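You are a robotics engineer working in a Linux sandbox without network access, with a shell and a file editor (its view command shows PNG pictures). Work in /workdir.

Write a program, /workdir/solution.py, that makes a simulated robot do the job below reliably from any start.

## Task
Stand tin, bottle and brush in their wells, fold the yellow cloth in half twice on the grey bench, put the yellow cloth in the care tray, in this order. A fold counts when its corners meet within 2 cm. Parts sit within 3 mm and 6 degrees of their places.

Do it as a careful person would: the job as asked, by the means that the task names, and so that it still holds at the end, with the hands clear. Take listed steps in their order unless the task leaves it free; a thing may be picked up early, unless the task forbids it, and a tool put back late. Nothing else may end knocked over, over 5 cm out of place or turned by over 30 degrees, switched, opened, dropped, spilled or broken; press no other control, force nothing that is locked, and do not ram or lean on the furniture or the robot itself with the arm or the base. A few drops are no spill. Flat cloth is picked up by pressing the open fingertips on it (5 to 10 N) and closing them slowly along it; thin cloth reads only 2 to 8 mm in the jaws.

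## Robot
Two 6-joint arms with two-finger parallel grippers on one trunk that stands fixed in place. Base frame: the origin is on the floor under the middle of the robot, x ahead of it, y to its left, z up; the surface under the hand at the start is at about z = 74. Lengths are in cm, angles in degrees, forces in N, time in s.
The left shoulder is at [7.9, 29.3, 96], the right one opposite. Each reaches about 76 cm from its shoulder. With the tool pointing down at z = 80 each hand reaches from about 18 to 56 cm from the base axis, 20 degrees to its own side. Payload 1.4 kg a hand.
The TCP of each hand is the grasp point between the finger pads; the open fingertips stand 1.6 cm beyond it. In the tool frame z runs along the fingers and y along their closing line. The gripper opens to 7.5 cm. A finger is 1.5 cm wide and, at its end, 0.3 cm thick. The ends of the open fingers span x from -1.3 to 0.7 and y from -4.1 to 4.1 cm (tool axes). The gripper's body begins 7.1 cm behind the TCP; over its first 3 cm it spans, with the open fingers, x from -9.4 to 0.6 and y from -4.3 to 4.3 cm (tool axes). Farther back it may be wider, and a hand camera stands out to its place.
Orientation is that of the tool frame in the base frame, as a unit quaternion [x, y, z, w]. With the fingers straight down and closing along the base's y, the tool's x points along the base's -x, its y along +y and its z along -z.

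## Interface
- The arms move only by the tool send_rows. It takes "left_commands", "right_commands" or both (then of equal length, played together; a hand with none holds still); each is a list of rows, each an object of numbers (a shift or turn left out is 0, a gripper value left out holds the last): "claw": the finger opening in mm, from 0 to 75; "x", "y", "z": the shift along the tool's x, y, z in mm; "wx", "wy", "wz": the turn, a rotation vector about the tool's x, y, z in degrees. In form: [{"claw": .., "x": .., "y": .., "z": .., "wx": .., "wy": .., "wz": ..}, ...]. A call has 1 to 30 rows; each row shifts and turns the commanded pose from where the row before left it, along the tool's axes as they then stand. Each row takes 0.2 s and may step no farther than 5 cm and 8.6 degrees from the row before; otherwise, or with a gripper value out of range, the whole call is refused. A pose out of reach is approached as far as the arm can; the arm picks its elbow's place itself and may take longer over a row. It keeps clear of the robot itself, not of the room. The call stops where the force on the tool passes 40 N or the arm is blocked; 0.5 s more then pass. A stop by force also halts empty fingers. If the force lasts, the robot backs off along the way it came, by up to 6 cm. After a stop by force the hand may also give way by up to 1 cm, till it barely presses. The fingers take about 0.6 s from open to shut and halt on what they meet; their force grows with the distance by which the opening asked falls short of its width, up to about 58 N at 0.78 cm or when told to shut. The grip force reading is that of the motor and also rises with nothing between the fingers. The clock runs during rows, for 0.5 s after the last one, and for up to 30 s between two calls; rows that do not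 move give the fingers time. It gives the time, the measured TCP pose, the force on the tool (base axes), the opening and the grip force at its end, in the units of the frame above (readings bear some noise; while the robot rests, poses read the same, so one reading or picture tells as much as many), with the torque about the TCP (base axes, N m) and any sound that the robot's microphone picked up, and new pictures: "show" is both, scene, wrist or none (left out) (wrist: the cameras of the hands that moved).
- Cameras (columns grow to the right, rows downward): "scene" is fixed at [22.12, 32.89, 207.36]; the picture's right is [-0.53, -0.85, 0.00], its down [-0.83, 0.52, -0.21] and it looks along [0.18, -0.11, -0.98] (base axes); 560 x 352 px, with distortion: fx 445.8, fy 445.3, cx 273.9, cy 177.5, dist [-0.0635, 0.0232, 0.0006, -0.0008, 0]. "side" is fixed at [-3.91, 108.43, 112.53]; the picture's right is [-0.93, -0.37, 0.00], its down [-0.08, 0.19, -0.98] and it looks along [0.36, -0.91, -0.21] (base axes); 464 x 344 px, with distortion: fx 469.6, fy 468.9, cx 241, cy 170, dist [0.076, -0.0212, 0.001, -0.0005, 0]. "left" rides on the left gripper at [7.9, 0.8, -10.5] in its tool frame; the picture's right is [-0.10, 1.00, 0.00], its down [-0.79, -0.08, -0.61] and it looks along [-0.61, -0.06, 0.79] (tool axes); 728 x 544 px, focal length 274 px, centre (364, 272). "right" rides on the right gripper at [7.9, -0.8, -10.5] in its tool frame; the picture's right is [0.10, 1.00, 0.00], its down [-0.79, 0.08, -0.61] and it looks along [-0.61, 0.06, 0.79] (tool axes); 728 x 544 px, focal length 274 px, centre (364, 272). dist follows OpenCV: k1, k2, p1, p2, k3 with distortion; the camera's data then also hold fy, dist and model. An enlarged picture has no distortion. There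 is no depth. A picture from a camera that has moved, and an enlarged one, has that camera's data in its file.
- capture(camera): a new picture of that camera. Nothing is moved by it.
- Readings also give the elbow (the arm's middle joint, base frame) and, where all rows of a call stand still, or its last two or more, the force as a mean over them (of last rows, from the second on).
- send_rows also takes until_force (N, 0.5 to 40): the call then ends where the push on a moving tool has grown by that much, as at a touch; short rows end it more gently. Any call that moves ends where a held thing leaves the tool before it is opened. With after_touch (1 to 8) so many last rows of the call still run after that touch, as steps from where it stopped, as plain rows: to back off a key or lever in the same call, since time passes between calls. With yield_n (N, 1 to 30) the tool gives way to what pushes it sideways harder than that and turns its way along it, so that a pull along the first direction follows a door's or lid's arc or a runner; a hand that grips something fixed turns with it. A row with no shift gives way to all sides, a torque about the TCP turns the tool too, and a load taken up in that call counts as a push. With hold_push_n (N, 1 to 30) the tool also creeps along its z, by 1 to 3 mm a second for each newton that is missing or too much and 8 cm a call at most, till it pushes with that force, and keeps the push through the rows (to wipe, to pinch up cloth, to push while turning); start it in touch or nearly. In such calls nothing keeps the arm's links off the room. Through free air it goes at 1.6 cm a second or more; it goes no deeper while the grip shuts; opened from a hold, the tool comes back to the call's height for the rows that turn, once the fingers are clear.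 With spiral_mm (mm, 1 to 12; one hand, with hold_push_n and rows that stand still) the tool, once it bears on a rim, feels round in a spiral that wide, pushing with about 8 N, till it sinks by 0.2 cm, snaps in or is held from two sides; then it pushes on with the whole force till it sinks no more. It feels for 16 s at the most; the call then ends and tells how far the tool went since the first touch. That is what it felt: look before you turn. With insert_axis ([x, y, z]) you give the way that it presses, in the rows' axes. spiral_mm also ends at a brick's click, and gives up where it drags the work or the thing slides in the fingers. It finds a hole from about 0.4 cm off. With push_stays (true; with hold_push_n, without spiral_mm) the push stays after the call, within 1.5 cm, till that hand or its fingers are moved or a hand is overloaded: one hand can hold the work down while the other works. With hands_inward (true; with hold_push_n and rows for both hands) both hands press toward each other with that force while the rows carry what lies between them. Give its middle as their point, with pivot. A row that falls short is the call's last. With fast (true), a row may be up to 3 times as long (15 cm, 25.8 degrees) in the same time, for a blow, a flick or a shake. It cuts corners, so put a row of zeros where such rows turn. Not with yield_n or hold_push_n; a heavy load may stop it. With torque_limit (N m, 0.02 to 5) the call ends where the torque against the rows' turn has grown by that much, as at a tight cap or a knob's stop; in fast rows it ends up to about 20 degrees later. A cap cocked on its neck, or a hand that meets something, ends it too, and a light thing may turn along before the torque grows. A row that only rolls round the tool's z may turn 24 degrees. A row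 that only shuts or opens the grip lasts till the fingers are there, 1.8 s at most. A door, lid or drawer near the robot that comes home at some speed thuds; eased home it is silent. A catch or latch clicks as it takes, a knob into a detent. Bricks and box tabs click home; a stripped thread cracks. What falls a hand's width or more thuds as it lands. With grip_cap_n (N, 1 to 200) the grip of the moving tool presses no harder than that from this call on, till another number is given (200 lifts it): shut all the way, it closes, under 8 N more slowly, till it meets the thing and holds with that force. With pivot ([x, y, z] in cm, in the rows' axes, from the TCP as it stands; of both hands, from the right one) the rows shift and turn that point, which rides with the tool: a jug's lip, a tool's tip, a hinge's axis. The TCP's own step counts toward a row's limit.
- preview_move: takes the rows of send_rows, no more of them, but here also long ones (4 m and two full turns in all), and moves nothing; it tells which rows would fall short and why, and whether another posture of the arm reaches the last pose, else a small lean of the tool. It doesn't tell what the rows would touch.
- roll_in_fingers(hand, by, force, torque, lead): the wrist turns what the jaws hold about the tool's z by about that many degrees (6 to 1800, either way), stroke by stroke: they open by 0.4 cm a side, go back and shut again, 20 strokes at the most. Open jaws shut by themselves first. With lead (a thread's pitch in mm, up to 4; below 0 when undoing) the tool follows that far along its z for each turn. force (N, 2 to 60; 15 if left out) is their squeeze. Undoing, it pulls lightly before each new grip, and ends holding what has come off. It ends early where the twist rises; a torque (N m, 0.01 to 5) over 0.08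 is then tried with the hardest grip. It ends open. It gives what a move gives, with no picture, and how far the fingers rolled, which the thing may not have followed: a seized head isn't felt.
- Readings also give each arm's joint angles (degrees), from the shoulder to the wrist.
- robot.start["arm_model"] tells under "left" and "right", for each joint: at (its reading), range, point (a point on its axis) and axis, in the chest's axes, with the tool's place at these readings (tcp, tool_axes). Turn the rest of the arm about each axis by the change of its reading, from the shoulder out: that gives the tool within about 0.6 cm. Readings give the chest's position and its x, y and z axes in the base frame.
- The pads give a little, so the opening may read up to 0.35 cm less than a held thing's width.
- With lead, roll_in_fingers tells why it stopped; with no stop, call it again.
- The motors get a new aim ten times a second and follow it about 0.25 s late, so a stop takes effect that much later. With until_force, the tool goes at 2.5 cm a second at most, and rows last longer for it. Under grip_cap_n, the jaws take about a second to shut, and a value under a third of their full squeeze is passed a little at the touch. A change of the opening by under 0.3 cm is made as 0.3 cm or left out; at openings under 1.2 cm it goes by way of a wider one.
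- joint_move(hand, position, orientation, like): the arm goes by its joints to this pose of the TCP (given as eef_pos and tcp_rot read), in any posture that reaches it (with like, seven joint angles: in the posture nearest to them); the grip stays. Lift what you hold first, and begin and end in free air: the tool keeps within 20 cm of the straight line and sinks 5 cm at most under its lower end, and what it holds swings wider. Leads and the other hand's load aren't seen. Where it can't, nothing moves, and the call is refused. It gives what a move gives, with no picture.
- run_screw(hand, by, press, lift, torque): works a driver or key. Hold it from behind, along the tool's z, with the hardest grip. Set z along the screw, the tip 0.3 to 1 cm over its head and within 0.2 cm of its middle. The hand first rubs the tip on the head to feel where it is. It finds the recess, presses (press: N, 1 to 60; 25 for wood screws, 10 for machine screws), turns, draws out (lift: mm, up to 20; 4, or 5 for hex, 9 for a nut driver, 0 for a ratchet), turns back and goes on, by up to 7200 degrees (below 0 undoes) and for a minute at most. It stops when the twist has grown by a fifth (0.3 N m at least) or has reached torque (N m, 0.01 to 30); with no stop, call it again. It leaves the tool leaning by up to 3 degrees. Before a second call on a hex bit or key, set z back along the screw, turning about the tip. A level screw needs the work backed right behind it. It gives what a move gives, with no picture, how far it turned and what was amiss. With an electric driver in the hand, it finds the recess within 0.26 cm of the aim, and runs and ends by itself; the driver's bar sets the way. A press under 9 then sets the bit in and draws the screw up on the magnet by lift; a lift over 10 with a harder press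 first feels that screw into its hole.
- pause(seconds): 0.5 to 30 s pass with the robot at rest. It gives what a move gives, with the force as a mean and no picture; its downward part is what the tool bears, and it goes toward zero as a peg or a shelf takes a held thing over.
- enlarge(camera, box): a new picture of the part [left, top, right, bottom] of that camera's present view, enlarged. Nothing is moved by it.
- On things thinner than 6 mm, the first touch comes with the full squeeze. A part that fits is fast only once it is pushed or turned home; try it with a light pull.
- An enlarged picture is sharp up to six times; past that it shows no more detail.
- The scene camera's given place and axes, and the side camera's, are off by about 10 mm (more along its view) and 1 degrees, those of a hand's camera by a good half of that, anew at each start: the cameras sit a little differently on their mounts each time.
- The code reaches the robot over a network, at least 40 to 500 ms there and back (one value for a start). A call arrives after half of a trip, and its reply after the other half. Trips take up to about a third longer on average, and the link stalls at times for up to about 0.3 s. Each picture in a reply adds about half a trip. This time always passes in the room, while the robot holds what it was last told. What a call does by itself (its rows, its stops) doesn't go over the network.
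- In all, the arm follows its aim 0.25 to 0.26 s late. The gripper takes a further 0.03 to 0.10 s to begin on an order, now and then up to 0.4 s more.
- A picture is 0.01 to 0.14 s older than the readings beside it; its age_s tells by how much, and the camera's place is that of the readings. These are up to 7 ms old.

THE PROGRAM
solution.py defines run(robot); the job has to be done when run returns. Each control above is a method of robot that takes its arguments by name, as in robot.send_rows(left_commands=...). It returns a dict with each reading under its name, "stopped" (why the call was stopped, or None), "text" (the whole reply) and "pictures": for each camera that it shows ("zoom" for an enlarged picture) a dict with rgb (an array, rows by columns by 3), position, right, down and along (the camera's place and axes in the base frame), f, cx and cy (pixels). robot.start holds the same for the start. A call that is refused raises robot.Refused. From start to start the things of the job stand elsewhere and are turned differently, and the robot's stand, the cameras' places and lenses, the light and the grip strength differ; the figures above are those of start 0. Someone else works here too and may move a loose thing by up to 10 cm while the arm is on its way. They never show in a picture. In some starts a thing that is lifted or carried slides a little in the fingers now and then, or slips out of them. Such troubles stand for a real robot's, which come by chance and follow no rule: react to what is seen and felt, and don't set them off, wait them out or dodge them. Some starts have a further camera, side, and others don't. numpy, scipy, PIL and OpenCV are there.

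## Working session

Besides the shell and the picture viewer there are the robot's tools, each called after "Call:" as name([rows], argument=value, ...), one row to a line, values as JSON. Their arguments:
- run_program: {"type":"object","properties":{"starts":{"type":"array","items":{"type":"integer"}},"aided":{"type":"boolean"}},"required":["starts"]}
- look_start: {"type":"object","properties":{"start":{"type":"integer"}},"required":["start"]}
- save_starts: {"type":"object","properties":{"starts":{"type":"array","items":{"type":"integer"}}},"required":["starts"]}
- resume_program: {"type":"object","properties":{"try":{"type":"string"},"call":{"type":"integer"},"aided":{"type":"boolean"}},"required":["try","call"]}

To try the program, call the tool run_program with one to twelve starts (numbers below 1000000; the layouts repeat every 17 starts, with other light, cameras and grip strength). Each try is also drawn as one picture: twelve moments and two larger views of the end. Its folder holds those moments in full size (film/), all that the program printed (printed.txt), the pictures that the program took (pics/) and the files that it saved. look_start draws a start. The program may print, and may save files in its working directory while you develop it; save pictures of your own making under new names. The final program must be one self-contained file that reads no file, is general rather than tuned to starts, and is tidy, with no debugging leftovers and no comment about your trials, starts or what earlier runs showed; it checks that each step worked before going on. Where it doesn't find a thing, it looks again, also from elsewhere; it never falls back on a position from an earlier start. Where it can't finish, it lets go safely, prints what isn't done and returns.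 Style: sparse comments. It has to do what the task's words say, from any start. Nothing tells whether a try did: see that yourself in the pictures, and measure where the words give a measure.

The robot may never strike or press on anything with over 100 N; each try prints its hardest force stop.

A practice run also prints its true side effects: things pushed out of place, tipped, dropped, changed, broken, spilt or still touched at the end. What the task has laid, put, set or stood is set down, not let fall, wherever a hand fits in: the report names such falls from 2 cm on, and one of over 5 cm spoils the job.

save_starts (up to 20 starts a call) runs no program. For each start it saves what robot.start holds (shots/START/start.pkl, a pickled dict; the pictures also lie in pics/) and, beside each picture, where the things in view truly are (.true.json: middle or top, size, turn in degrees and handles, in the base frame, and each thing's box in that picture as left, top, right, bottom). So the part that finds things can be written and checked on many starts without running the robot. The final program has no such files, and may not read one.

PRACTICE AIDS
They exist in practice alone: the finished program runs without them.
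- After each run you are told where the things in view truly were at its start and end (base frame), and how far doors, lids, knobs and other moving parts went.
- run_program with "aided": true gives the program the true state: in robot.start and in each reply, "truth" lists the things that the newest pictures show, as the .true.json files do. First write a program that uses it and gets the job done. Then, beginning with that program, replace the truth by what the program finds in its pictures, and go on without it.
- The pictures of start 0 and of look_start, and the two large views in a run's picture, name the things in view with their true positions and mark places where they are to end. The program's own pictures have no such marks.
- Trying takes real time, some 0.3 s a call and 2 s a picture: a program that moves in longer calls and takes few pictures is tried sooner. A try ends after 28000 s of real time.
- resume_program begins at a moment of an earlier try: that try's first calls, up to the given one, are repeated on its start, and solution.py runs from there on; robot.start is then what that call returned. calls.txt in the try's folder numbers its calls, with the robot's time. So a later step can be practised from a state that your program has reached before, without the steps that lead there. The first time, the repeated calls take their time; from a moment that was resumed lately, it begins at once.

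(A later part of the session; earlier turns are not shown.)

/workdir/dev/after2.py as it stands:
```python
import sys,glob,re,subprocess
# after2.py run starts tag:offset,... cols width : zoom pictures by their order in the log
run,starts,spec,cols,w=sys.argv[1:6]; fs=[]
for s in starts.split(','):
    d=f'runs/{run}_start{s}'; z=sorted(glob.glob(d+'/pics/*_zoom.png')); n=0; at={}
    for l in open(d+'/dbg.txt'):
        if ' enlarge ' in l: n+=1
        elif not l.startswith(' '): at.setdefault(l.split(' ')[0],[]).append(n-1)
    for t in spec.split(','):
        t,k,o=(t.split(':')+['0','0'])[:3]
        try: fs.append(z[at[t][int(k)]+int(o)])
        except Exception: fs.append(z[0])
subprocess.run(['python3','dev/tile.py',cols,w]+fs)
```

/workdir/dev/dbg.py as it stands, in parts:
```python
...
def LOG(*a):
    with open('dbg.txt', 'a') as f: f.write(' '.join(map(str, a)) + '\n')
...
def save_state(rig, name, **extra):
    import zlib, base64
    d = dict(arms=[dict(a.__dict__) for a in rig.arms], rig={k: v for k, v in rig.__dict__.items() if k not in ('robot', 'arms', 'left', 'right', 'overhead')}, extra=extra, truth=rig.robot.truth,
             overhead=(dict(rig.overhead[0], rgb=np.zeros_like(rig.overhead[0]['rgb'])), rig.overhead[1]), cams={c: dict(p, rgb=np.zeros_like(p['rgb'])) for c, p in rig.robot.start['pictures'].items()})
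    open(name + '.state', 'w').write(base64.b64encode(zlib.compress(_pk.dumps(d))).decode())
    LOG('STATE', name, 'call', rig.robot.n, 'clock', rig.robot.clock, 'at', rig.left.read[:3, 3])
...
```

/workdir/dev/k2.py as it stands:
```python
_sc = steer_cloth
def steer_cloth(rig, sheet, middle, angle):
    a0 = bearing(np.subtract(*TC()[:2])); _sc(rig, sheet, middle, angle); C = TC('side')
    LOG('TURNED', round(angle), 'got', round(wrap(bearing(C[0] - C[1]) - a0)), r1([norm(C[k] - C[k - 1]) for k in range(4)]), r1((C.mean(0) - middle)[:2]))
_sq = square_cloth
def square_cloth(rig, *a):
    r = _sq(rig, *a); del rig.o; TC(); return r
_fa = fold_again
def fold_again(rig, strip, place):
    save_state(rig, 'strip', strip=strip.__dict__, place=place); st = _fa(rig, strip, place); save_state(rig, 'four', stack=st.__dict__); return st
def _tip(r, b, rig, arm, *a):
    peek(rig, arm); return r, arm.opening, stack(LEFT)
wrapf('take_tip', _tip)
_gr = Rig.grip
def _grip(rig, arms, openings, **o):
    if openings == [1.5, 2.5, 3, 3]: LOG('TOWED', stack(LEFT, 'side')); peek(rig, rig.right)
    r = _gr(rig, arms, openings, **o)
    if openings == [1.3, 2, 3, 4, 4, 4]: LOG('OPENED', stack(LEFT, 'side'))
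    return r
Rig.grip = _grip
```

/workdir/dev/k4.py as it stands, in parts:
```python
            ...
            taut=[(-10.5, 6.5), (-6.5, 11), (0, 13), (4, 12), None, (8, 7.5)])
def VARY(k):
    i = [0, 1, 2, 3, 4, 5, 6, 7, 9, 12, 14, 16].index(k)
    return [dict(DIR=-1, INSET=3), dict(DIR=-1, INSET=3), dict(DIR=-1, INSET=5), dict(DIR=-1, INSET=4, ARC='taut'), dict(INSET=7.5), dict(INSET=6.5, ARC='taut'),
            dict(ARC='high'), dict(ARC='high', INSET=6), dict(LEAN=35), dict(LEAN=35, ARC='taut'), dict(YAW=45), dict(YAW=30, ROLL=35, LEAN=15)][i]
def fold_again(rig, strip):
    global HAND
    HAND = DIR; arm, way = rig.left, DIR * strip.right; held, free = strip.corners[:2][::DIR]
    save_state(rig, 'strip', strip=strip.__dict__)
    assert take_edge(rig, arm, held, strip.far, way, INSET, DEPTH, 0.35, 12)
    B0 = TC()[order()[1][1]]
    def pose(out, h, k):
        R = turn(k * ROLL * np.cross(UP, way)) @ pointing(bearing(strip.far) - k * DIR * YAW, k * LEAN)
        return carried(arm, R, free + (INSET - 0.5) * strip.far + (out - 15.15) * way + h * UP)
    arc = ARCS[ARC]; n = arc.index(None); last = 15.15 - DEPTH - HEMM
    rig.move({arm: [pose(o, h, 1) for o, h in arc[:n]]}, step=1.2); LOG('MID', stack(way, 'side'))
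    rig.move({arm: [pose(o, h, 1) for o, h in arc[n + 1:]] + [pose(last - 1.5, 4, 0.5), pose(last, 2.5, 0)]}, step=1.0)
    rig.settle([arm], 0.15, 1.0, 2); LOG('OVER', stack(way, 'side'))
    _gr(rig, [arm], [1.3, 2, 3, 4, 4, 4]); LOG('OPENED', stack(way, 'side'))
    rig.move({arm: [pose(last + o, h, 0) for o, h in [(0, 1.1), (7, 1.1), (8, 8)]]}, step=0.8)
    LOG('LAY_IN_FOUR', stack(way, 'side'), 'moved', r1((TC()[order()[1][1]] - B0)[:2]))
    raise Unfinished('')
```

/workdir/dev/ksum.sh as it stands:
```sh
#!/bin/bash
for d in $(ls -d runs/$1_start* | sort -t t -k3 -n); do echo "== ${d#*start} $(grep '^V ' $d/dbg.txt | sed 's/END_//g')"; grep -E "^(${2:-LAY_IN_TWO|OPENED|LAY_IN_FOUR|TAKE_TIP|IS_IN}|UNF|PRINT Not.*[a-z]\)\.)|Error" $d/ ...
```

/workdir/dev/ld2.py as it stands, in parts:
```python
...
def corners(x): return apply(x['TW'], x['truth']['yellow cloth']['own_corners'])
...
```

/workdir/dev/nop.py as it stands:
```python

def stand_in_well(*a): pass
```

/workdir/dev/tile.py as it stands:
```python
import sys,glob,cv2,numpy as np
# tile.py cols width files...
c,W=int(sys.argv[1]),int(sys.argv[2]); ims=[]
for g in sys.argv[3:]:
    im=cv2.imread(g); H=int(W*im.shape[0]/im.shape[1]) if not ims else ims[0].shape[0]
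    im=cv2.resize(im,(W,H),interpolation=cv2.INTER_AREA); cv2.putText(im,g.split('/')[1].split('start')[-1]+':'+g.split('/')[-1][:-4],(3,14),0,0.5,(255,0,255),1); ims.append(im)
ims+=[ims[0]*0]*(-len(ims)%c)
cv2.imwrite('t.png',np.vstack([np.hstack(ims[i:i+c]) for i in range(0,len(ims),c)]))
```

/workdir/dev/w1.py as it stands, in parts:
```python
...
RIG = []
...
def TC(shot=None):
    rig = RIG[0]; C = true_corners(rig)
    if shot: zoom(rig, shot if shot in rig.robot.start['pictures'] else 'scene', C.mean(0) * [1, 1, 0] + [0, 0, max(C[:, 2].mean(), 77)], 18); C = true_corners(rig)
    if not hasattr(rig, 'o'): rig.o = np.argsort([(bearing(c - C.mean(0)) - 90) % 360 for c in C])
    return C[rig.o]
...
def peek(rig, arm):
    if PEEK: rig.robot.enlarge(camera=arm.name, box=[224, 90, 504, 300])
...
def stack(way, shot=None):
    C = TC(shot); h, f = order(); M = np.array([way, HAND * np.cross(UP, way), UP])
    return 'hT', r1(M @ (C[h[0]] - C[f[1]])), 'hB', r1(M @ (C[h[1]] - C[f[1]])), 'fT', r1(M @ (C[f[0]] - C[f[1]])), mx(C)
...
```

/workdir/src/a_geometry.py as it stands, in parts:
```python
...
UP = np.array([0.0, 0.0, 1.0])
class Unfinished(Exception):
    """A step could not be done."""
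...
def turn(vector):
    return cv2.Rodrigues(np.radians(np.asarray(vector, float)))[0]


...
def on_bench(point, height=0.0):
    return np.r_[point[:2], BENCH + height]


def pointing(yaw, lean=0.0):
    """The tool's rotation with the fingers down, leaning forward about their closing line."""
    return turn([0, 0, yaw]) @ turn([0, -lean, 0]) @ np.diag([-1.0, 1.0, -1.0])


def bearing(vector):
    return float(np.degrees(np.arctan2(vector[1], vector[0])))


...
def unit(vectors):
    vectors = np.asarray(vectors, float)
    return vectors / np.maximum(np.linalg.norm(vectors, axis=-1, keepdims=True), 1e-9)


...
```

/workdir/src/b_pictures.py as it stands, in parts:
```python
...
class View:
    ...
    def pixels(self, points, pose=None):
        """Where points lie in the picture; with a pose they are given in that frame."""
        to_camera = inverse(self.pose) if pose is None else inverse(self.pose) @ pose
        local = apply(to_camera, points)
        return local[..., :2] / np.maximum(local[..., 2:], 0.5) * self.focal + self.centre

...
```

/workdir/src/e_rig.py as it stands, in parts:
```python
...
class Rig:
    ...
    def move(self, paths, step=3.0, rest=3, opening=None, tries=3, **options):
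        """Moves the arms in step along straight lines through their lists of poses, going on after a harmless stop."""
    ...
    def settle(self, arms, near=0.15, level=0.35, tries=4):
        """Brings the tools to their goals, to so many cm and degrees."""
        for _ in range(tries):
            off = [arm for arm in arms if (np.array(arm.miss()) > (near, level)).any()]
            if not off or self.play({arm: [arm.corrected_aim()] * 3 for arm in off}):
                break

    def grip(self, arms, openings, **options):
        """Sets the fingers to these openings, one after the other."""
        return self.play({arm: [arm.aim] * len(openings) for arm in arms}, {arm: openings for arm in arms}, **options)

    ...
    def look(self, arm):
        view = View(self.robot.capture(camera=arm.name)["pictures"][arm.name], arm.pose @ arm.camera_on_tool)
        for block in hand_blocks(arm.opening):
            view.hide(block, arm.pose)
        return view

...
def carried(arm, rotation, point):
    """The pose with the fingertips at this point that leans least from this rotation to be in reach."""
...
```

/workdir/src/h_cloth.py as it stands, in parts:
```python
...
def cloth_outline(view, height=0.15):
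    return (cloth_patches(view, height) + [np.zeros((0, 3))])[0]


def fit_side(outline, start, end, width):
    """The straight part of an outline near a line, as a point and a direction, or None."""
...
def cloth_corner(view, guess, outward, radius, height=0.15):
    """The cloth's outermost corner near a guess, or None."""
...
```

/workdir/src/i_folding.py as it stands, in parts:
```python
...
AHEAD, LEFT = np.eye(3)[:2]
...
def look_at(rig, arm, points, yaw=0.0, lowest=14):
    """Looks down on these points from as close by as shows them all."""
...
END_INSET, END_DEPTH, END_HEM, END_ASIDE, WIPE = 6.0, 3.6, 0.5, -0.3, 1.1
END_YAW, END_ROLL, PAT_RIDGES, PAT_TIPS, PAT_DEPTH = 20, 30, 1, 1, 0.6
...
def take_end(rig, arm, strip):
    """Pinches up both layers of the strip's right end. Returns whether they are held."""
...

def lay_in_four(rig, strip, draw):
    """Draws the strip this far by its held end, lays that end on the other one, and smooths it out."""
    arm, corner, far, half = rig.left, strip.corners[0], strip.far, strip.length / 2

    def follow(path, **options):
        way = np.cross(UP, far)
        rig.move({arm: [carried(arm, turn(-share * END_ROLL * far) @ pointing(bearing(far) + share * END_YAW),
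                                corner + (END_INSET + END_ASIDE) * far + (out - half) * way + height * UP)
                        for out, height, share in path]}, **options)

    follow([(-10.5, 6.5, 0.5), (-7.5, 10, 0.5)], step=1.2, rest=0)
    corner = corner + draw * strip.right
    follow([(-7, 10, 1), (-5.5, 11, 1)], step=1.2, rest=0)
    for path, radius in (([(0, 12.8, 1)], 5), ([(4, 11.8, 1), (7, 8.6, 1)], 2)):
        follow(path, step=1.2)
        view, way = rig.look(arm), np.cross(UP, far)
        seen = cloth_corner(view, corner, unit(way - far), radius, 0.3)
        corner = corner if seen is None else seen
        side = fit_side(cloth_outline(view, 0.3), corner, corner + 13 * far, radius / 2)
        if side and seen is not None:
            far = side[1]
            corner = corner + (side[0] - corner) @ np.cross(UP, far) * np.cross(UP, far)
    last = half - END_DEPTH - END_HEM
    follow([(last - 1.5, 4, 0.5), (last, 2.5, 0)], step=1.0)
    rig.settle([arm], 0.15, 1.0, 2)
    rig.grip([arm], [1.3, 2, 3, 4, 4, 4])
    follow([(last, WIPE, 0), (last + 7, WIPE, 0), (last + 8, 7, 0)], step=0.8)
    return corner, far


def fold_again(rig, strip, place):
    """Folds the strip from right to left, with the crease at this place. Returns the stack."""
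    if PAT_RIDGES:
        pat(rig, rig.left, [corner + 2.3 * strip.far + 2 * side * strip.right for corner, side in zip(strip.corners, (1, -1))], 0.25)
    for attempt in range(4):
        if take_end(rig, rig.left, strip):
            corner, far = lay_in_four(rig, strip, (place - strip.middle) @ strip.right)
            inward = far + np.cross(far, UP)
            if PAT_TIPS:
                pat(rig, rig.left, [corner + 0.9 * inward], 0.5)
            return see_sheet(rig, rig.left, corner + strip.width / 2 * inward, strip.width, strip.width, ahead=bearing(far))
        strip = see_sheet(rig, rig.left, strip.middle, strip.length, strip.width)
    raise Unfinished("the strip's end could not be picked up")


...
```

View /workdir/t.png

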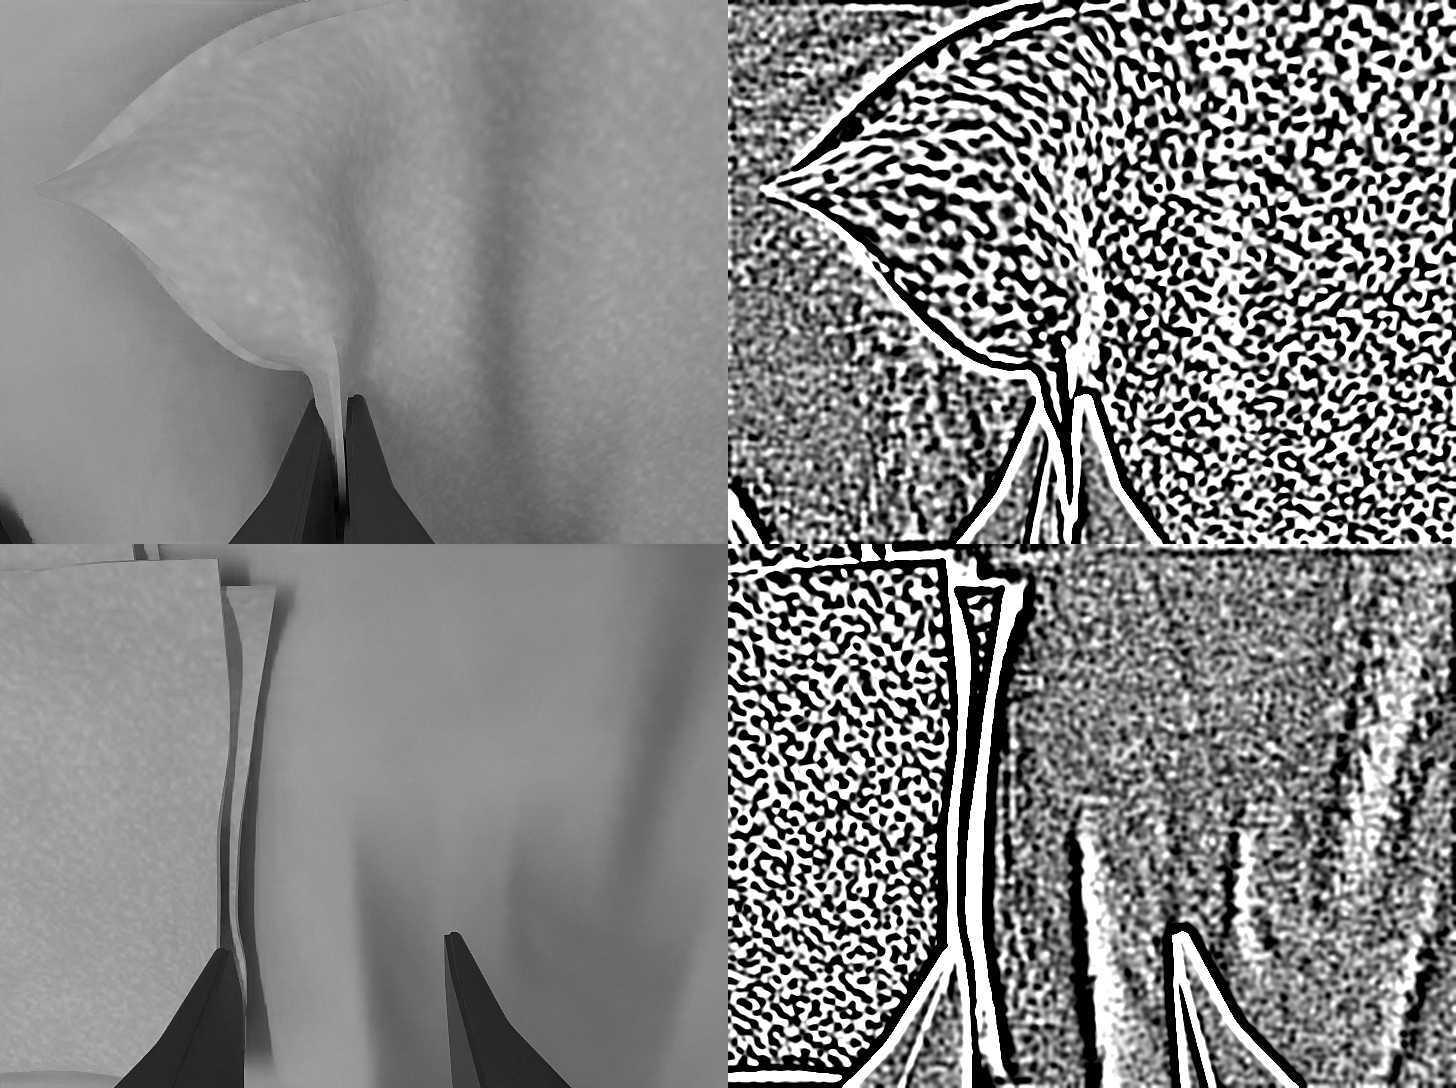

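```bash
cd /workdir; python3 - <<'E'
s=open('src/i_folding.py').read()
a=s.index('def lay_in_four'); b=s.index('def fold_again')
s=s[:a]+'''def lay_in_four(rig, strip, draw):
    """Draws the strip this far by its held end, lays that end on the other one, and smooths it out."""
    arm, corner, far, half = rig.left, strip.corners[0], strip.far, strip.length / 2

    def follow(path, **options):
        way = np.cross(UP, far)
        rig.move({arm: [carried(arm, turn(-roll * far) @ pointing(bearing(far) + yaw),
                                corner + (END_INSET + END_ASIDE) * far + (out - half) * way + height * UP)
                        for out, height, roll, yaw in path]}, **options)

    follow([(-10.5, 6.5, 15, 0), (-7.5, 10, 15, 0)], step=1.2, rest=0)
    corner = corner + draw * strip.right
    follow([(-8.5, 10, 20, 0), (-5.5, 11, END_ROLL, 0)], step=1.2, rest=0)
    for path, radius in (([(0, 12.8, END_ROLL, 0)], 7), ([(4, 11.8, END_ROLL, 0), (7, 8.8, END_ROLL, 0)], 2)):
        follow(path, step=1.2)
        view, way = rig.look(arm), np.cross(UP, far)
        seen = cloth_corner(view, corner, unit(way - far), radius, 0.3)
        corner = corner if seen is None else seen
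        side = fit_side(cloth_outline(view, 0.3), corner, corner + 13 * far, radius / 2)
        if side and seen is not None:
            far = side[1]
            corner = corner + (side[0] - corner) @ np.cross(UP, far) * np.cross(UP, far)
    last = half - END_DEPTH - END_HEM
    for yaw in TWISTS:
        follow([(last - 1.5, TWIST_HEIGHT, END_ROLL, yaw)], step=1.0)
        note("TWIST")
    follow([(last - 0.7, 4, END_ROLL / 2, 0), (last, 2.5, 0, 0)], step=1.0)
    rig.settle([arm], 0.15, 1.0, 2)
    rig.grip([arm], [1.3, 2, 3, 4, 4, 4])
    follow([(last, WIPE, 0, 0), (last + 7, WIPE, 0, 0), (last + 8, 7, 0, 0)], step=0.8)
    return corner, far


TWISTS, TWIST_HEIGHT = (45, -45), 6.5


def note(tag):
    pass


def smooth(rig, arm, strokes, height):
    """Brushes along these strokes with the shut fingertips."""
    for start, end in strokes:
        rotation = pointing(bearing(end - start) - 90)
        rig.move({arm: [carried(arm, rotation, on_bench(start, z)) for z in (6, 2.5)]}, opening=0)
        rig.move({arm: [carried(arm, rotation, on_bench(point, z)) for point, z in ((start, height), (end, height), (end, 6))]}, step=0.8, rest=0)


'''+s[b:]
open('src/i_folding.py','w').write(s)
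open('dev/k4.py','w').write('''
def VARY(k):
    i = [0, 1, 2, 3, 4, 5, 6, 7, 9, 12, 14, 16].index(k)
    return dict(END_INSET=(4.5, 5.7)[i % 2], TWISTS=((50,), (50, -45), (-45, 50))[i // 4], END_ROLL=(25, 45)[i // 2 % 2], END_HEM=1.0)
def note(tag):
    LOG(tag, stack(LEFT)); peek(RIG[0], RIG[0].left)
def top(rig, middle, tag):
    view = look_at(rig, rig.left, [middle + [-9, -9, 0], middle + [9, 9, 0], middle + [9, -9, 0], middle + [-9, 9, 0]])
    u = view.pixels(np.array([middle]))[0]; u = np.clip(u, [160, 120], [568, 424]).astype(int)
    rig.robot.enlarge(camera='left', box=[int(u[0] - 160), int(u[1] - 120), int(u[0] + 160), int(u[1] + 120)]); LOG(tag, stack(LEFT)); return view
def fold_again(rig, strip, place):
    save_state(rig, 'strip', strip=strip.__dict__, place=place)
    assert take_end(rig, rig.left, strip)
    corner, far = lay_in_four(rig, strip, (place - strip.middle) @ strip.right)
    right = np.cross(far, UP); corner = on_bench(TC()[3])
    top(rig, corner + 7.5 * (far + right), 'TOP')
    smooth(rig, rig.left, [(corner + 10 * right + 6 * far, corner - 2 * right + 1 * far), (corner + 10 * right + 7 * far, corner - 2 * right + 14 * far)], 1.1)
    top(rig, corner + 7.5 * (far + right), 'SMOOTHED')
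    raise Unfinished('')
''')
E
dev/build.sh dev/dbg.py dev/w1.py dev/nop.py dev/k2.py dev/k4.py; python3 -c "import solution"
```

```text
(no output)
```

Call:
run_program(starts=[0,1,2,3,4,5,6,7,9,12,14,16], aided=true)

```text
start 0: the program ran to its end; ended at 248 s after 189 calls; force stops 0; side effects: none; picture: runs/059_start0/film.png
truly, at the start (base frame, cm): green wax tin middle [28.4, 0.7, 75.2], turned -108.0 degrees; wooden polishing brush middle [29.3, -17.4, 75.4], turned 47.0 degrees; leather cream bottle middle [30.2, -25.4, 77.4], turned -87.0 degrees; yellow cloth middle [41.6, 27.6, 74.1], its own corners [[28.5, 45.5, 74.1], [23.9, 15.6, 74.1], [53.9, 10.4, 74.1], [58.4, 40.3, 74.1]], 100% lying open; grey bench top [63.8, 0.3, 74.0], turned -90.0 degrees; care tray top [47.5, -7.0, 74.6], turned -90.0 degrees; wooden care tray middle [47.5, -14.2, 75.2], turned -90.0 degrees
truly, at the end (base frame, cm): green wax tin middle [28.4, 0.7, 75.2], turned -108.0 degrees; wooden polishing brush middle [29.3, -17.4, 75.4], turned 47.0 degrees; leather cream bottle middle [30.2, -25.4, 77.4], turned -87.0 degrees; yellow cloth middle [38.2, 20.6, 74.6], its own corners [[33.2, 30.8, 74.8], [32.0, 29.4, 75.1], [32.2, 27.4, 74.1], [31.9, 26.9, 74.3]], 29% lying open; grey bench top [63.8, 0.3, 74.0], turned -90.0 degrees; care tray top [47.5, -7.0, 74.6], turned -90.0 degrees; wooden care tray middle [47.5, -14.2, 75.2], turned -90.0 degrees

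start 1: the program ran to its end; ended at 275 s after 195 calls; force stops 0; side effects: none; picture: runs/059_start1/film.png
truly, at the start (base frame, cm): green wax tin middle [38.7, -9.0, 75.2], turned -86.0 degrees; wooden polishing brush middle [40.3, -30.0, 75.4], turned 2.0 degrees; leather cream bottle middle [38.3, -39.3, 77.4], turned -66.0 degrees; yellow cloth middle [53.2, 15.3, 74.1], its own corners [[37.3, 30.7, 74.1], [37.8, 0.5, 74.1], [68.2, 0.4, 74.1], [67.6, 30.7, 74.1]], 100% lying open; grey bench top [73.7, -9.7, 74.0], turned -90.0 degrees; care tray top [57.5, -17.0, 74.6], turned -90.0 degrees; wooden care tray middle [57.5, -24.2, 75.2], turned -90.0 degrees
truly, at the end (base frame, cm): green wax tin middle [38.7, -9.0, 75.2], turned -86.0 degrees; wooden polishing brush middle [40.3, -30.0, 75.4], turned 2.0 degrees; leather cream bottle middle [38.3, -39.3, 77.4], turned -66.0 degrees; yellow cloth middle [44.4, 8.7, 74.5], its own corners [[39.1, 18.4, 74.7], [38.7, 17.4, 74.9], [38.1, 16.0, 74.1], [37.9, 15.6, 74.2]], 27% lying open; grey bench top [73.7, -9.7, 74.0], turned -90.0 degrees; care tray top [57.5, -17.0, 74.6], turned -90.0 degrees; glue brush middle [14.2, 70.6, 76.3], turned -170.0 degrees; white charger middle [27.7, 81.8, 86.6], turned -90.0 degrees; glue-caked board middle [-8.3, 79.6, 77.0], turned -179.0 degrees; wooden care tray middle [57.5, -24.2, 75.2], turned -90.0 degrees

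start 2: the program ran to its end; ended at 299 s after 192 calls; force stops 0; side effects: none; picture: runs/059_start2/film.png
truly, at the start (base frame, cm): green wax tin middle [35.9, -5.9, 75.2], turned -87.0 degrees; wooden polishing brush middle [34.9, -18.1, 75.4], turned 150.0 degrees; leather cream bottle middle [33.8, -34.1, 77.4], turned -108.0 degrees; yellow cloth middle [53.1, 21.5, 74.1], its own corners [[38.0, 37.8, 74.1], [36.9, 7.5, 74.1], [67.3, 5.8, 74.1], [68.4, 36.1, 74.1]], 100% lying open; grey bench top [68.7, -4.7, 74.0], turned -90.0 degrees; care tray top [52.5, -12.0, 74.6], turned -90.0 degrees; wooden care tray middle [52.5, -19.2, 75.2], turned -90.0 degrees
truly, at the end (base frame, cm): green wax tin middle [35.9, -5.9, 75.2], turned -87.0 degrees; wooden polishing brush middle [34.9, -18.1, 75.4], turned 150.0 degrees; leather cream bottle middle [33.8, -34.1, 77.4], turned -108.0 degrees; yellow cloth middle [38.7, 12.1, 74.5], its own corners [[31.5, 21.0, 74.5], [31.1, 20.1, 74.5], [32.6, 18.5, 74.1], [32.2, 18.1, 74.2]], 29% lying open; grey bench top [68.7, -4.7, 74.0], turned -90.0 degrees; care tray top [52.5, -12.0, 74.6], turned -90.0 degrees; glue brush middle [9.2, 75.6, 76.3], turned -170.0 degrees; white charger middle [22.7, 86.8, 86.6], turned -90.0 degrees; wooden care tray middle [52.5, -19.2, 75.2], turned -90.0 degrees
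truly, parts that move: brown mailer right front ear turns from 90 (shut) to 0 (open) degrees: -0 at the start, -0 to -0 on the way, -0 at the end; brown mailer front wall turns from 90 (shut) to 0 (open) degrees: 0 at the start, 0 to 0 on the way, 0 at the end; brown mailer right outer wall turns from 90 (shut) to 0 (open) degrees: -0 at the start, -0 to -0 on the way, -0 at the end

start 3: the program ran to its end; ended at 284 s after 189 calls; force stops 0; side effects: none; picture: runs/059_start3/film.png
truly, at the start (base frame, cm): green wax tin middle [37.1, -15.5, 75.2], turned -101.0 degrees; wooden polishing brush middle [39.1, -28.6, 75.4], turned -126.0 degrees; leather cream bottle middle [42.6, -36.1, 77.4], turned -73.0 degrees; yellow cloth middle [54.0, 18.8, 74.1], its own corners [[37.0, 33.1, 74.1], [39.7, 2.9, 74.1], [70.0, 5.0, 74.1], [67.3, 35.2, 74.1]], 100% lying open; grey bench top [73.7, -9.7, 74.0], turned -90.0 degrees; care tray top [57.5, -17.0, 74.6], turned -90.0 degrees; wooden care tray middle [57.5, -24.2, 75.2], turned -90.0 degrees
truly, at the end (base frame, cm): green wax tin middle [37.1, -15.5, 75.2], turned -101.0 degrees; wooden polishing brush middle [39.1, -28.6, 75.4], turned -126.0 degrees; leather cream bottle middle [42.6, -36.1, 77.4], turned -73.0 degrees; yellow cloth middle [44.8, 21.5, 74.7], its own corners [[36.9, 21.0, 74.2], [41.9, 20.1, 74.6], [35.8, 23.8, 74.1], [36.1, 23.1, 74.3]], 26% lying open; grey bench top [73.7, -9.7, 74.0], turned -90.0 degrees; care tray top [57.5, -17.0, 74.6], turned -90.0 degrees; glue brush middle [14.2, 70.6, 76.3], turned -170.0 degrees; white charger middle [27.7, 81.8, 86.6], turned -90.0 degrees; crusted glue pot middle [-8.1, 79.6, 81.3], turned 180.0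 degrees; glue-caked board middle [-8.3, 79.6, 77.0], turned -179.0 degrees; wooden care tray middle [57.5, -24.2, 75.2], turned -90.0 degrees

start 4: the program ran to its end; ended at 303 s after 189 calls; force stops 0; side effects: none; picture: runs/059_start4/film.png
truly, at the start (base frame, cm): green wax tin middle [39.8, -11.7, 75.2], turned -80.0 degrees; wooden polishing brush middle [40.3, -25.4, 75.4], turned -136.0 degrees; leather cream bottle middle [42.4, -36.7, 77.4], turned -73.0 degrees; yellow cloth middle [53.2, 19.4, 74.1], its own corners [[37.5, 35.1, 74.1], [37.6, 4.8, 74.1], [67.9, 4.3, 74.1], [67.9, 34.5, 74.1]], 100% lying open; grey bench top [73.7, -9.7, 74.0], turned -90.0 degrees; care tray top [57.5, -17.0, 74.6], turned -90.0 degrees; wooden care tray middle [57.5, -24.2, 75.2], turned -90.0 degrees
truly, at the end (base frame, cm): green wax tin middle [39.8, -11.7, 75.2], turned -80.0 degrees; wooden polishing brush middle [40.3, -25.4, 75.4], turned -136.0 degrees; leather cream bottle middle [42.4, -36.7, 77.4], turned -73.0 degrees; yellow cloth middle [43.7, 14.3, 74.5], its own corners [[38.4, 24.6, 74.6], [35.2, 20.6, 75.6], [37.4, 21.1, 74.1], [36.7, 19.0, 74.1]], 30% lying open; grey bench top [73.7, -9.7, 74.0], turned -90.0 degrees; care tray top [57.5, -17.0, 74.6], turned -90.0 degrees; glue brush middle [14.2, 70.6, 76.3], turned -170.0 degrees; white charger middle [27.7, 81.8, 86.6], turned -90.0 degrees; crusted glue pot middle [-8.1, 79.6, 81.3], turned 180.0 degrees; wooden care tray middle [57.5, -24.2, 75.2], turned -90.0 degrees; glue-caked board middle [-8.3, 79.6, 77.0], turned -179.0 degrees

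start 5: the program ran to its end; ended at 269 s after 199 calls; force stops 0; side effects: none; picture: runs/059_start5/film.png
truly, at the start (base frame, cm): green wax tin middle [39.3, -16.3, 75.2], turned -105.0 degrees; wooden polishing brush middle [40.0, -29.9, 75.4], turned 47.0 degrees; leather cream bottle middle [40.9, -39.4, 77.4], turned -84.0 degrees; yellow cloth middle [54.2, 11.4, 74.1], its own corners [[38.5, 27.0, 74.1], [38.6, -3.2, 74.1], [69.0, -3.7, 74.1], [68.9, 26.6, 74.1]], 100% lying open; grey bench top [73.7, -9.7, 74.0], turned -90.0 degrees; care tray top [57.5, -17.0, 74.6], turned -90.0 degrees
truly, at the end (base frame, cm): green wax tin middle [39.3, -16.3, 75.2], turned -105.0 degrees; wooden polishing brush middle [40.0, -29.9, 75.4], turned 47.0 degrees; leather cream bottle middle [40.9, -39.4, 77.4], turned -84.0 degrees; yellow cloth middle [47.2, 14.2, 74.6], its own corners [[35.4, 16.4, 74.6], [47.3, 2.1, 74.5], [37.3, 20.0, 74.1], [39.3, 16.1, 74.2]], 34% lying open; grey bench top [73.7, -9.7, 74.0], turned -90.0 degrees; care tray top [57.5, -17.0, 74.6], turned -90.0 degrees; glue brush middle [14.2, 70.6, 76.3], turned -170.0 degrees; white charger middle [27.7, 81.8, 86.6], turned -90.0 degrees; crusted glue pot middle [-8.1, 79.6, 81.3], turned 180.0 degrees; glue-caked board middle [-8.3, 79.6, 77.0], turned -179.0 degrees

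start 6: the program ran to its end; ended at 283 s after 191 calls; force stops 0; side effects: none; picture: runs/059_start6/film.png
truly, at the start (base frame, cm): green wax tin middle [35.3, -5.2, 75.2], turned -113.0 degrees; wooden polishing brush middle [34.1, -18.5, 75.4], turned -114.0 degrees; leather cream bottle middle [36.0, -28.0, 77.4], turned -86.0 degrees; yellow cloth middle [53.0, 25.0, 74.1], its own corners [[33.6, 35.8, 74.1], [42.0, 6.7, 74.1], [71.3, 14.5, 74.1], [63.0, 43.6, 74.1]], 100% lying open; grey bench top [68.8, 0.3, 74.0], turned -90.0 degrees; care tray top [52.5, -7.0, 74.6], turned -90.0 degrees; wooden care tray middle [52.5, -14.2, 75.2], turned -90.0 degrees
truly, at the end (base frame, cm): green wax tin middle [35.3, -5.2, 75.2], turned -113.0 degrees; wooden polishing brush middle [34.1, -18.5, 75.4], turned -114.0 degrees; leather cream bottle middle [36.0, -28.0, 77.4], turned -86.0 degrees; yellow cloth middle [38.9, 21.0, 74.5], its own corners [[34.4, 31.4, 74.9], [32.9, 29.4, 74.1], [32.8, 28.1, 74.1], [32.8, 27.5, 74.3]], 29% lying open; grey bench top [68.8, 0.3, 74.0], turned -90.0 degrees; care tray top [52.5, -7.0, 74.6], turned -90.0 degrees; wooden care tray middle [52.5, -14.2, 75.2], turned -90.0 degrees

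start 7: the program ran to its end; ended at 254 s after 192 calls; force stops 0; side effects: none; picture: runs/059_start7/film.png
truly, at the start (base frame, cm): green wax tin middle [39.6, -16.5, 75.2], turned -90.0 degrees; wooden polishing brush middle [39.1, -28.1, 75.4], turned 129.0 degrees; leather cream bottle middle [39.2, -36.9, 77.4], turned -101.0 degrees; yellow cloth middle [55.9, 14.1, 74.1], its own corners [[36.8, 25.4, 74.1], [44.4, -3.9, 74.1], [74.0, 3.2, 74.1], [66.4, 32.5, 74.1]], 100% lying open; grey bench top [73.7, -9.7, 74.0], turned -90.0 degrees; care tray top [57.5, -17.0, 74.6], turned -90.0 degrees
truly, at the end (base frame, cm): green wax tin middle [39.6, -16.5, 75.2], turned -90.0 degrees; wooden polishing brush middle [39.1, -28.1, 75.4], turned 129.0 degrees; leather cream bottle middle [39.2, -36.9, 77.4], turned -101.0 degrees; yellow cloth middle [42.5, 18.7, 74.7], its own corners [[33.2, 24.0, 75.1], [33.9, 20.2, 77.2], [32.8, 20.5, 74.1], [33.4, 20.0, 74.3]], 28% lying open; grey bench top [73.7, -9.7, 74.0], turned -90.0 degrees; care tray top [57.5, -17.0, 74.6], turned -90.0 degrees; glue brush middle [14.2, 70.6, 76.3], turned -170.0 degrees; white charger middle [27.7, 81.8, 86.6], turned -90.0 degrees; crusted glue pot middle [-8.1, 79.6, 81.3], turned 180.0 degrees; glue-caked board middle [-8.3, 79.6, 77.0], turned -179.0 degrees; wooden care tray middle [57.5, -24.2, 75.2], turned -90.0 degrees

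start 9: the program ran to its end; ended at 319 s after 194 calls; force stops 0; side effects: none; picture: runs/059_start9/film.png
truly, at the start (base frame, cm): green wax tin middle [27.8, -16.7, 75.2], turned -108.0 degrees; wooden polishing brush middle [30.3, -30.4, 75.4], turned 147.0 degrees; leather cream bottle middle [28.3, -40.7, 77.4], turned -88.0 degrees; yellow cloth middle [46.8, 11.5, 74.1], its own corners [[34.3, 29.8, 74.1], [28.7, 0.1, 74.1], [58.5, -6.1, 74.1], [64.0, 23.6, 74.1]], 100% lying open; grey bench top [63.7, -14.7, 74.0], turned -90.0 degrees; care tray top [47.5, -22.0, 74.6], turned -90.0 degrees; wooden care tray middle [47.5, -29.2, 75.2], turned -90.0 degrees
truly, at the end (base frame, cm): green wax tin middle [27.8, -16.7, 75.2], turned -108.0 degrees; wooden polishing brush middle [30.3, -30.4, 75.4], turned 147.0 degrees; leather cream bottle middle [28.3, -40.7, 77.4], turned -88.0 degrees; yellow cloth middle [35.6, 11.9, 74.5], its own corners [[28.4, 21.9, 74.1], [28.5, 21.1, 74.3], [29.2, 16.5, 74.1], [29.1, 16.4, 74.3]], 30% lying open; grey bench top [63.7, -14.7, 74.0], turned -90.0 degrees; care tray top [47.5, -22.0, 74.6], turned -90.0 degrees; glue brush middle [4.2, 65.6, 76.3], turned -170.0 degrees; wooden care tray middle [47.5, -29.2, 75.2], turned -90.0 degrees; crusted glue pot middle [-18.1, 74.6, 81.3], turned 180.0 degrees; glue-caked board middle [-18.3, 74.6, 77.0], turned -179.0 degrees; thread spool middle [15.4, 93.3, 79.6], turned 180.0 degrees

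start 12: the program ran to its end; ended at 287 s after 194 calls; force stops 0; side effects: none; picture: runs/059_start12/film.png
truly, at the start (base frame, cm): green wax tin middle [28.6, -11.1, 75.2], turned -91.0 degrees; wooden polishing brush middle [27.0, -20.4, 75.4], turned -164.0 degrees; leather cream bottle middle [27.4, -34.0, 77.4], turned -68.0 degrees; yellow cloth middle [40.5, 13.2, 74.1], its own corners [[24.7, 28.8, 74.1], [25.0, -1.5, 74.1], [55.3, -1.8, 74.1], [55.1, 28.5, 74.1]], 100% lying open; grey bench top [63.7, -9.7, 74.0], turned -90.0 degrees; care tray top [47.5, -17.0, 74.6], turned -90.0 degrees; wooden care tray middle [47.5, -24.2, 75.2], turned -90.0 degrees
truly, at the end (base frame, cm): green wax tin middle [28.6, -11.1, 75.2], turned -91.0 degrees; wooden polishing brush middle [27.0, -20.4, 75.4], turned -164.0 degrees; leather cream bottle middle [27.4, -34.0, 77.4], turned -68.0 degrees; yellow cloth middle [35.4, 8.2, 74.5], its own corners [[28.6, 17.4, 74.5], [27.8, 16.3, 74.8], [28.6, 13.9, 74.1], [28.3, 13.0, 74.1]], 29% lying open; grey bench top [63.7, -9.7, 74.0], turned -90.0 degrees; care tray top [47.5, -17.0, 74.6], turned -90.0 degrees; white charger middle [17.7, 81.8, 86.6], turned -90.0 degrees; wooden care tray middle [47.5, -24.2, 75.2], turned -90.0 degrees

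start 14: the program ran to its end; ended at 325 s after 192 calls; force stops 0; side effects: none; picture: runs/059_start14/film.png
truly, at the start (base frame, cm): green wax tin middle [34.4, -5.9, 75.2], turned -117.0 degrees; wooden polishing brush middle [36.1, -17.8, 75.4], turned -19.0 degrees; leather cream bottle middle [37.7, -32.2, 77.4], turned -96.0 degrees; yellow cloth middle [48.2, 19.6, 74.1], its own corners [[31.8, 34.5, 74.1], [33.3, 4.3, 74.1], [63.7, 5.2, 74.1], [62.1, 35.5, 74.1]], 100% lying open; grey bench top [68.7, -4.7, 74.0], turned -90.0 degrees; care tray top [52.5, -12.0, 74.6], turned -90.0 degrees; wooden care tray middle [52.5, -19.2, 75.2], turned -90.0 degrees
truly, at the end (base frame, cm): green wax tin middle [34.4, -5.9, 75.2], turned -117.0 degrees; wooden polishing brush middle [36.1, -17.8, 75.4], turned -19.0 degrees; leather cream bottle middle [37.7, -32.2, 77.4], turned -96.0 degrees; yellow cloth middle [38.3, 24.7, 74.7], its own corners [[32.1, 20.4, 74.8], [35.9, 21.2, 74.6], [28.7, 23.6, 74.1], [29.2, 23.4, 74.3]], 27% lying open; grey bench top [68.7, -4.7, 74.0], turned -90.0 degrees; care tray top [52.5, -12.0, 74.6], turned -90.0 degrees; glue brush middle [9.2, 75.6, 76.3], turned -170.0 degrees; white charger middle [22.7, 86.8, 86.6], turned -90.0 degrees; wooden care tray middle [52.5, -19.2, 75.2], turned -90.0 degrees

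start 16: the program ran to its end; ended at 317 s after 197 calls; force stops 0; side effects: none; picture: runs/059_start16/film.png
truly, at the start (base frame, cm): green wax tin middle [40.1, -14.1, 75.2], turned -82.0 degrees; wooden polishing brush middle [39.8, -29.2, 75.4], turned -110.0 degrees; leather cream bottle middle [41.8, -39.3, 77.4], turned -67.0 degrees; yellow cloth middle [57.4, 11.6, 74.1], its own corners [[41.8, 27.4, 74.1], [41.7, -2.9, 74.1], [72.0, -3.6, 74.1], [72.2, 26.6, 74.1]], 100% lying open; grey bench top [73.7, -14.7, 74.0], turned -90.0 degrees; care tray top [57.5, -22.0, 74.6], turned -90.0 degrees; wooden care tray middle [57.5, -29.2, 75.2], turned -90.0 degrees
truly, at the end (base frame, cm): green wax tin middle [40.1, -14.1, 75.2], turned -82.0 degrees; wooden polishing brush middle [39.8, -29.2, 75.4], turned -110.0 degrees; leather cream bottle middle [41.8, -39.3, 77.4], turned -67.0 degrees; yellow cloth middle [42.9, 18.6, 74.8], its own corners [[32.7, 23.0, 74.7], [40.9, 19.1, 74.7], [33.1, 18.1, 74.1], [34.1, 17.0, 74.2]], 28% lying open; grey bench top [73.7, -14.7, 74.0], turned -90.0 degrees; care tray top [57.5, -22.0, 74.6], turned -90.0 degrees; wooden care tray middle [57.5, -29.2, 75.2], turned -90.0 degrees
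```

```bash
cd /workdir; dev/ksum.sh 059 "LAY_IN_TWO|TAKE_END|TWIST|OPENED|TOP|SMOOTHED" | cut -c1-100;  python3 dev/after2.py 059 0,1,2,3,4,5,6,7,9,12,14,16 TOP,SMOOTHED 6 320
```

```text
== 0 V INSET=4.5 TWISTS=(50,) ROLL=25 HEM=1.0
TWO 0.3 -0.5 0.5 0.7 0.0 0.3
END 0.29 from tip -2.3 -4.1 1.8 -2.7 -2.6 -0.7
TWIST hT -9.1 4.3 9.8 hB -9.6 5.4 7.7 fT -0.6 0.2 0.5 max 14.0
OPENED hT -5.0 -0.8 0.4 hB -7.4 0.3 0.7 fT -0.6 -0.2 0.2 max 7.4
TOP hT 0.8 0.1 1.5 hB -5.7 -1.3 0.7 fT -0.5 -0.4 0.2 max 6.7
SMOOTHED hT 3.4 1.0 0.7 hB 2.0 -0.2 1.0 fT -0.5 -0.3 0.2 max 4.1
== 1 V INSET=5.7 TWISTS=(50,) ROLL=25 HEM=1.0
TWO 0.4 -0.4 0.8 0.6 -0.0 0.3
END 0.64 from tip -2.2 -4.7 1.5 -2.2 -4.6 0.9
TWIST hT -10.5 3.4 8.9 hB -11.0 3.8 8.3 fT -0.5 0.3 0.7 max 14.3
OPENED hT -6.1 0.2 1.0 hB -7.7 1.1 0.7 fT -0.5 -0.1 0.3 max 7.8
TOP hT 2.4 0.9 0.6 hB 1.3 0.6 1.2 fT -0.4 -0.3 0.1 max 3.1
SMOOTHED hT 2.4 1.0 0.6 hB 1.4 0.6 0.8 fT -0.4 -0.2 0.1 max 3.1
== 2 V INSET=4.5 TWISTS=(50,) ROLL=45 HEM=1.0
TWO -0.1 -0.4 0.3 0.4 0.0 0.1
END 0.46 from tip -1.3 -3.8 1.3 -1.3 -3.6 0.6
TWIST hT -8.5 2.7 9.9 hB -8.8 3.1 9.5 fT -0.4 -0.1 0.3 max 13.3
OPENED hT -6.1 -1.7 1.2 hB -7.4 -0.8 0.7 fT -0.4 -0.4 0.1 max 7.5
TOP hT 2.6 -1.1 0.4 hB 1.6 -1.5 0.4 fT -0.3 -0.4 0.1 max 3.0
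SMOOTHED hT 2.5 -1.1 0.4 hB 1.6 -1.5 0.4 fT -0.4 -0.4 0.1 max 3.0
== 3 V INSET=5.7 TWISTS=(50,) ROLL=45 HEM=1.0
TWO 0.7 -0.3 0.4 0.4 0.3 0.2
END 0.31 from tip 1.3 -4.3 3.3 -2.5 -3.8 0.9
TWIST hT -9.7 0.9 8.0 hB -9.5 2.9 10.2 fT -0.7 0.3 0.4 max 14.2
OPENED hT -3.4 -0.7 0.4 hB -9.5 1.4 0.7 fT -0.7 -0.2 0.1 max 9.6
TOP hT -3.3 -1.2 0.3 hB -8.6 1.4 0.4 fT -0.7 -0.3 0.2 max 8.7
SMOOTHED hT -2.8 1.1 0.1 hB -3.7 6.1 0.5 fT -0.7 0.3 0.2 max 7.2
== 4 V INSET=4.5 TWISTS=(50, -45) ROLL=25 HEM=1.0
TWO 0.4 -0.2 0.2 0.2 0.0 0.2
END 0.22 from tip 0.4 -5.1 1.4 -1.6 -3.4 -0.6
TWIST hT -8.4 -0.6 9.4 hB -9.7 1.8 8.3 fT -2.0 -0.4 0.2 max 12.9
TWIST hT -1.5 0.4 6.5 hB -5.5 -0.2 6.6 fT -2.0 -0.4 0.1 max 8.6
OPENED hT -2.4 -1.2 3.4 hB -6.7 0.9 2.7 fT -2.0 -0.7 0.0 max 7.3
TOP hT 3.6 1.2 0.4 hB -2.5 -1.4 2.6 fT -2.1 -0.8 0.0 max 7.1
SMOOTHED hT 3.5 0.9 0.5 hB -0.5 -2.2 1.5 fT -2.1 -0.7 0.0 max 5.9
== 5 V INSET=5.7 TWISTS=(50, -45) ROLL=25 HEM=1.0
TWO 1.0 -0.3 0.3 0.1 0.4 0.3
END 0.22 from tip -2.6 -3.3 1.2 -4.0 -5.5 -3.5
TWIST hT -13.7 -0.2 8.2 hB -19.4 -6.4 0.0 fT -4.2 -0.6 0.2 max 20.4
TWIST hT -4.9 -2.8 6.3 hB -20.1 -5.8 0.0 fT -4.2 -0.6 0.2 max 20.9
OPENED hT -4.8 -4.3 1.9 hB -20.1 -5.9 0.0 fT -4.2 -0.8 0.2 max 20.9
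TOP hT -1.3 -3.6 0.9 hB -19.8 -5.7 0.3 fT -4.2 -1.2 0.1 max 20.6
SMOOTHED hT -3.6 -1.9 0.5 hB -17.9 9.9 0.4 fT -3.9 2.0 0.1 max 20.5
== 6 V INSET=4.5 TWISTS=(50, -45) ROLL=45 HEM=1.0
TWO 0.6 -0.3 0.2 0.6 0.3 0.3
END 0.27 from tip 1.5 -1.9 3.9 -0.3 -2.6 2.2
TWIST hT -3.9 0.9 8.5 hB -6.2 2.1 9.2 fT -0.6 0.5 0.2 max 11.3
TWIST hT -1.5 4.5 6.7 hB -3.1 1.8 6.6 fT -0.6 0.5 0.2 max 8.2
OPENED hT -0.5 3.2 3.4 hB -7.8 1.3 0.6 fT -0.6 0.2 0.2 max 8.0
TOP hT 1.3 2.1 0.0 hB -3.6 0.5 4.6 fT -0.6 -0.0 0.2 max 6.9
SMOOTHED hT 3.3 1.6 0.8 hB 1.3 0.1 0.0 fT -0.6 -0.0 0.2 max 4.3
== 7 V INSET=5.7 TWISTS=(50, -45) ROLL=45 HEM=1.0
TWO 0.7 -0.3 0.3 0.2 0.3 0.2
END 0.25 from tip 2.4 -3.9 3.7 -2.0 -4.3 1.2
TWIST hT -5.1 0.2 9.3 hB -10.8 3.1 7.7 fT -0.8 0.5 0.3 max 13.6
TWIST hT -0.6 2.9 5.3 hB -2.6 0.3 5.8 fT -0.8 0.6 0.3 max 6.4
OPENED hT 1.7 3.3 1.8 hB -9.0 0.8 0.6 fT -0.9 0.2 0.2 max 11.1
TOP hT 2.3 2.6 1.1 hB -1.6 1.0 3.2 fT -0.9 0.1 0.2 max 4.7
SMOOTHED hT 3.5 0.4 1.0 hB -0.3 1.1 3.1 fT -0.5 0.6 0.2 max 4.4
== 9 V INSET=4.5 TWISTS=(-45, 50) ROLL=25 HEM=1.0
TWO 0.3 -0.1 0.3 0.1 0.2 0.2
END 0.32 from tip 3.7 -1.7 0.6 2.6 -1.7 0.2
TWIST hT -2.3 6.2 4.3 hB -3.3 5.1 4.4 fT -0.1 0.4 0.4 max 7.9
TWIST hT -4.6 0.3 6.6 hB -5.2 1.3 6.8 fT -0.1 0.3 0.3 max 8.6
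OPENED hT -2.5 0.1 2.1 hB -3.8 1.4 2.8 fT -0.1 0.1 0.2 max 4.9
TOP hT 5.4 -0.6 0.3 hB 3.6 0.9 1.4 fT -0.1 -0.1 0.2 max 5.5
SMOOTHED hT 5.4 -0.9 0.0 hB 4.6 -0.8 0.2 fT -0.1 -0.1 0.2 max 5.5
== 12 V INSET=5.7 TWISTS=(-45, 50) ROLL=25 HEM=1.0
TWO 0.0 -0.9 0.9 0.6 0.0 0.3
END 0.41 from tip -2.0 -4.3 2.1 -2.4 -4.3 0.8
TWIST hT -3.4 0.6 7.8 hB -4.4 0.2 6.6 fT -1.1 0.0 0.9 max 8.5
TWIST hT -10.0 2.6 9.7 hB -11.0 4.1 8.4 fT -1.1 0.0 0.9 max 14.4
OPENED hT -6.5 -0.1 3.6 hB -6.1 -0.3 3.3 fT -0.9 -0.2 0.1 max 7.4
TOP hT 3.5 0.2 0.4 hB 1.4 -1.0 1.0 fT -0.8 -0.4 0.0 max 4.4
SMOOTHED hT 3.5 -0.0 0.4 hB 2.4 -0.8 0.7 fT -0.9 -0.3 0.0 max 4.4
== 14 V INSET=4.5 TWISTS=(-45, 50) ROLL=45 HEM=1.0
TWO 1.1 -0.3 0.3 0.3 0.2 0.3
END 0.28 from tip 0.4 -5.0 2.5 -2.6 -2.2 -0.8
TWIST hT -1.5 0.9 5.0 hB -6.6 1.1 7.3 fT -0.4 1.0 0.2 max 9.9
TWIST hT -7.4 0.2 10.2 hB -9.0 4.8 8.6 fT -0.4 1.0 0.3 max 13.3
OPENED hT -4.9 -1.2 0.7 hB -8.1 1.6 0.6 fT -0.5 0.2 0.2 max 8.3
TOP hT -4.1 -1.5 0.1 hB -8.2 -1.0 0.7 fT -0.5 0.1 0.2 max 8.3
SMOOTHED hT -3.2 3.4 0.7 hB -2.4 7.2 0.5 fT -0.2 0.5 0.2 max 7.6
== 16 V INSET=5.7 TWISTS=(-45, 50) ROLL=45 HEM=1.0
TWO 0.7 -0.5 0.3 0.4 0.0 0.3
END 0.27 from tip 1.2 -5.9 1.4 -1.6 -4.3 2.2
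TWIST hT -0.5 2.9 3.9 hB -3.0 2.0 4.1 fT -1.4 0.0 0.2 max 5.5
TWIST hT -4.6 -0.8 6.5 hB -10.4 6.9 6.5 fT -1.5 0.0 0.2 max 14.1
OPENED hT -0.1 0.7 2.5 hB -8.8 6.4 2.2 fT -1.5 -0.1 0.2 max 11.1
TOP hT 3.1 3.9 0.7 hB -5.8 5.5 3.4 fT -1.4 -0.3 0.2 max 9.5
SMOOTHED hT 4.9 -0.5 0.6 hB 1.1 7.8 0.6 fT -1.1 1.0 0.1 max 9.1
```

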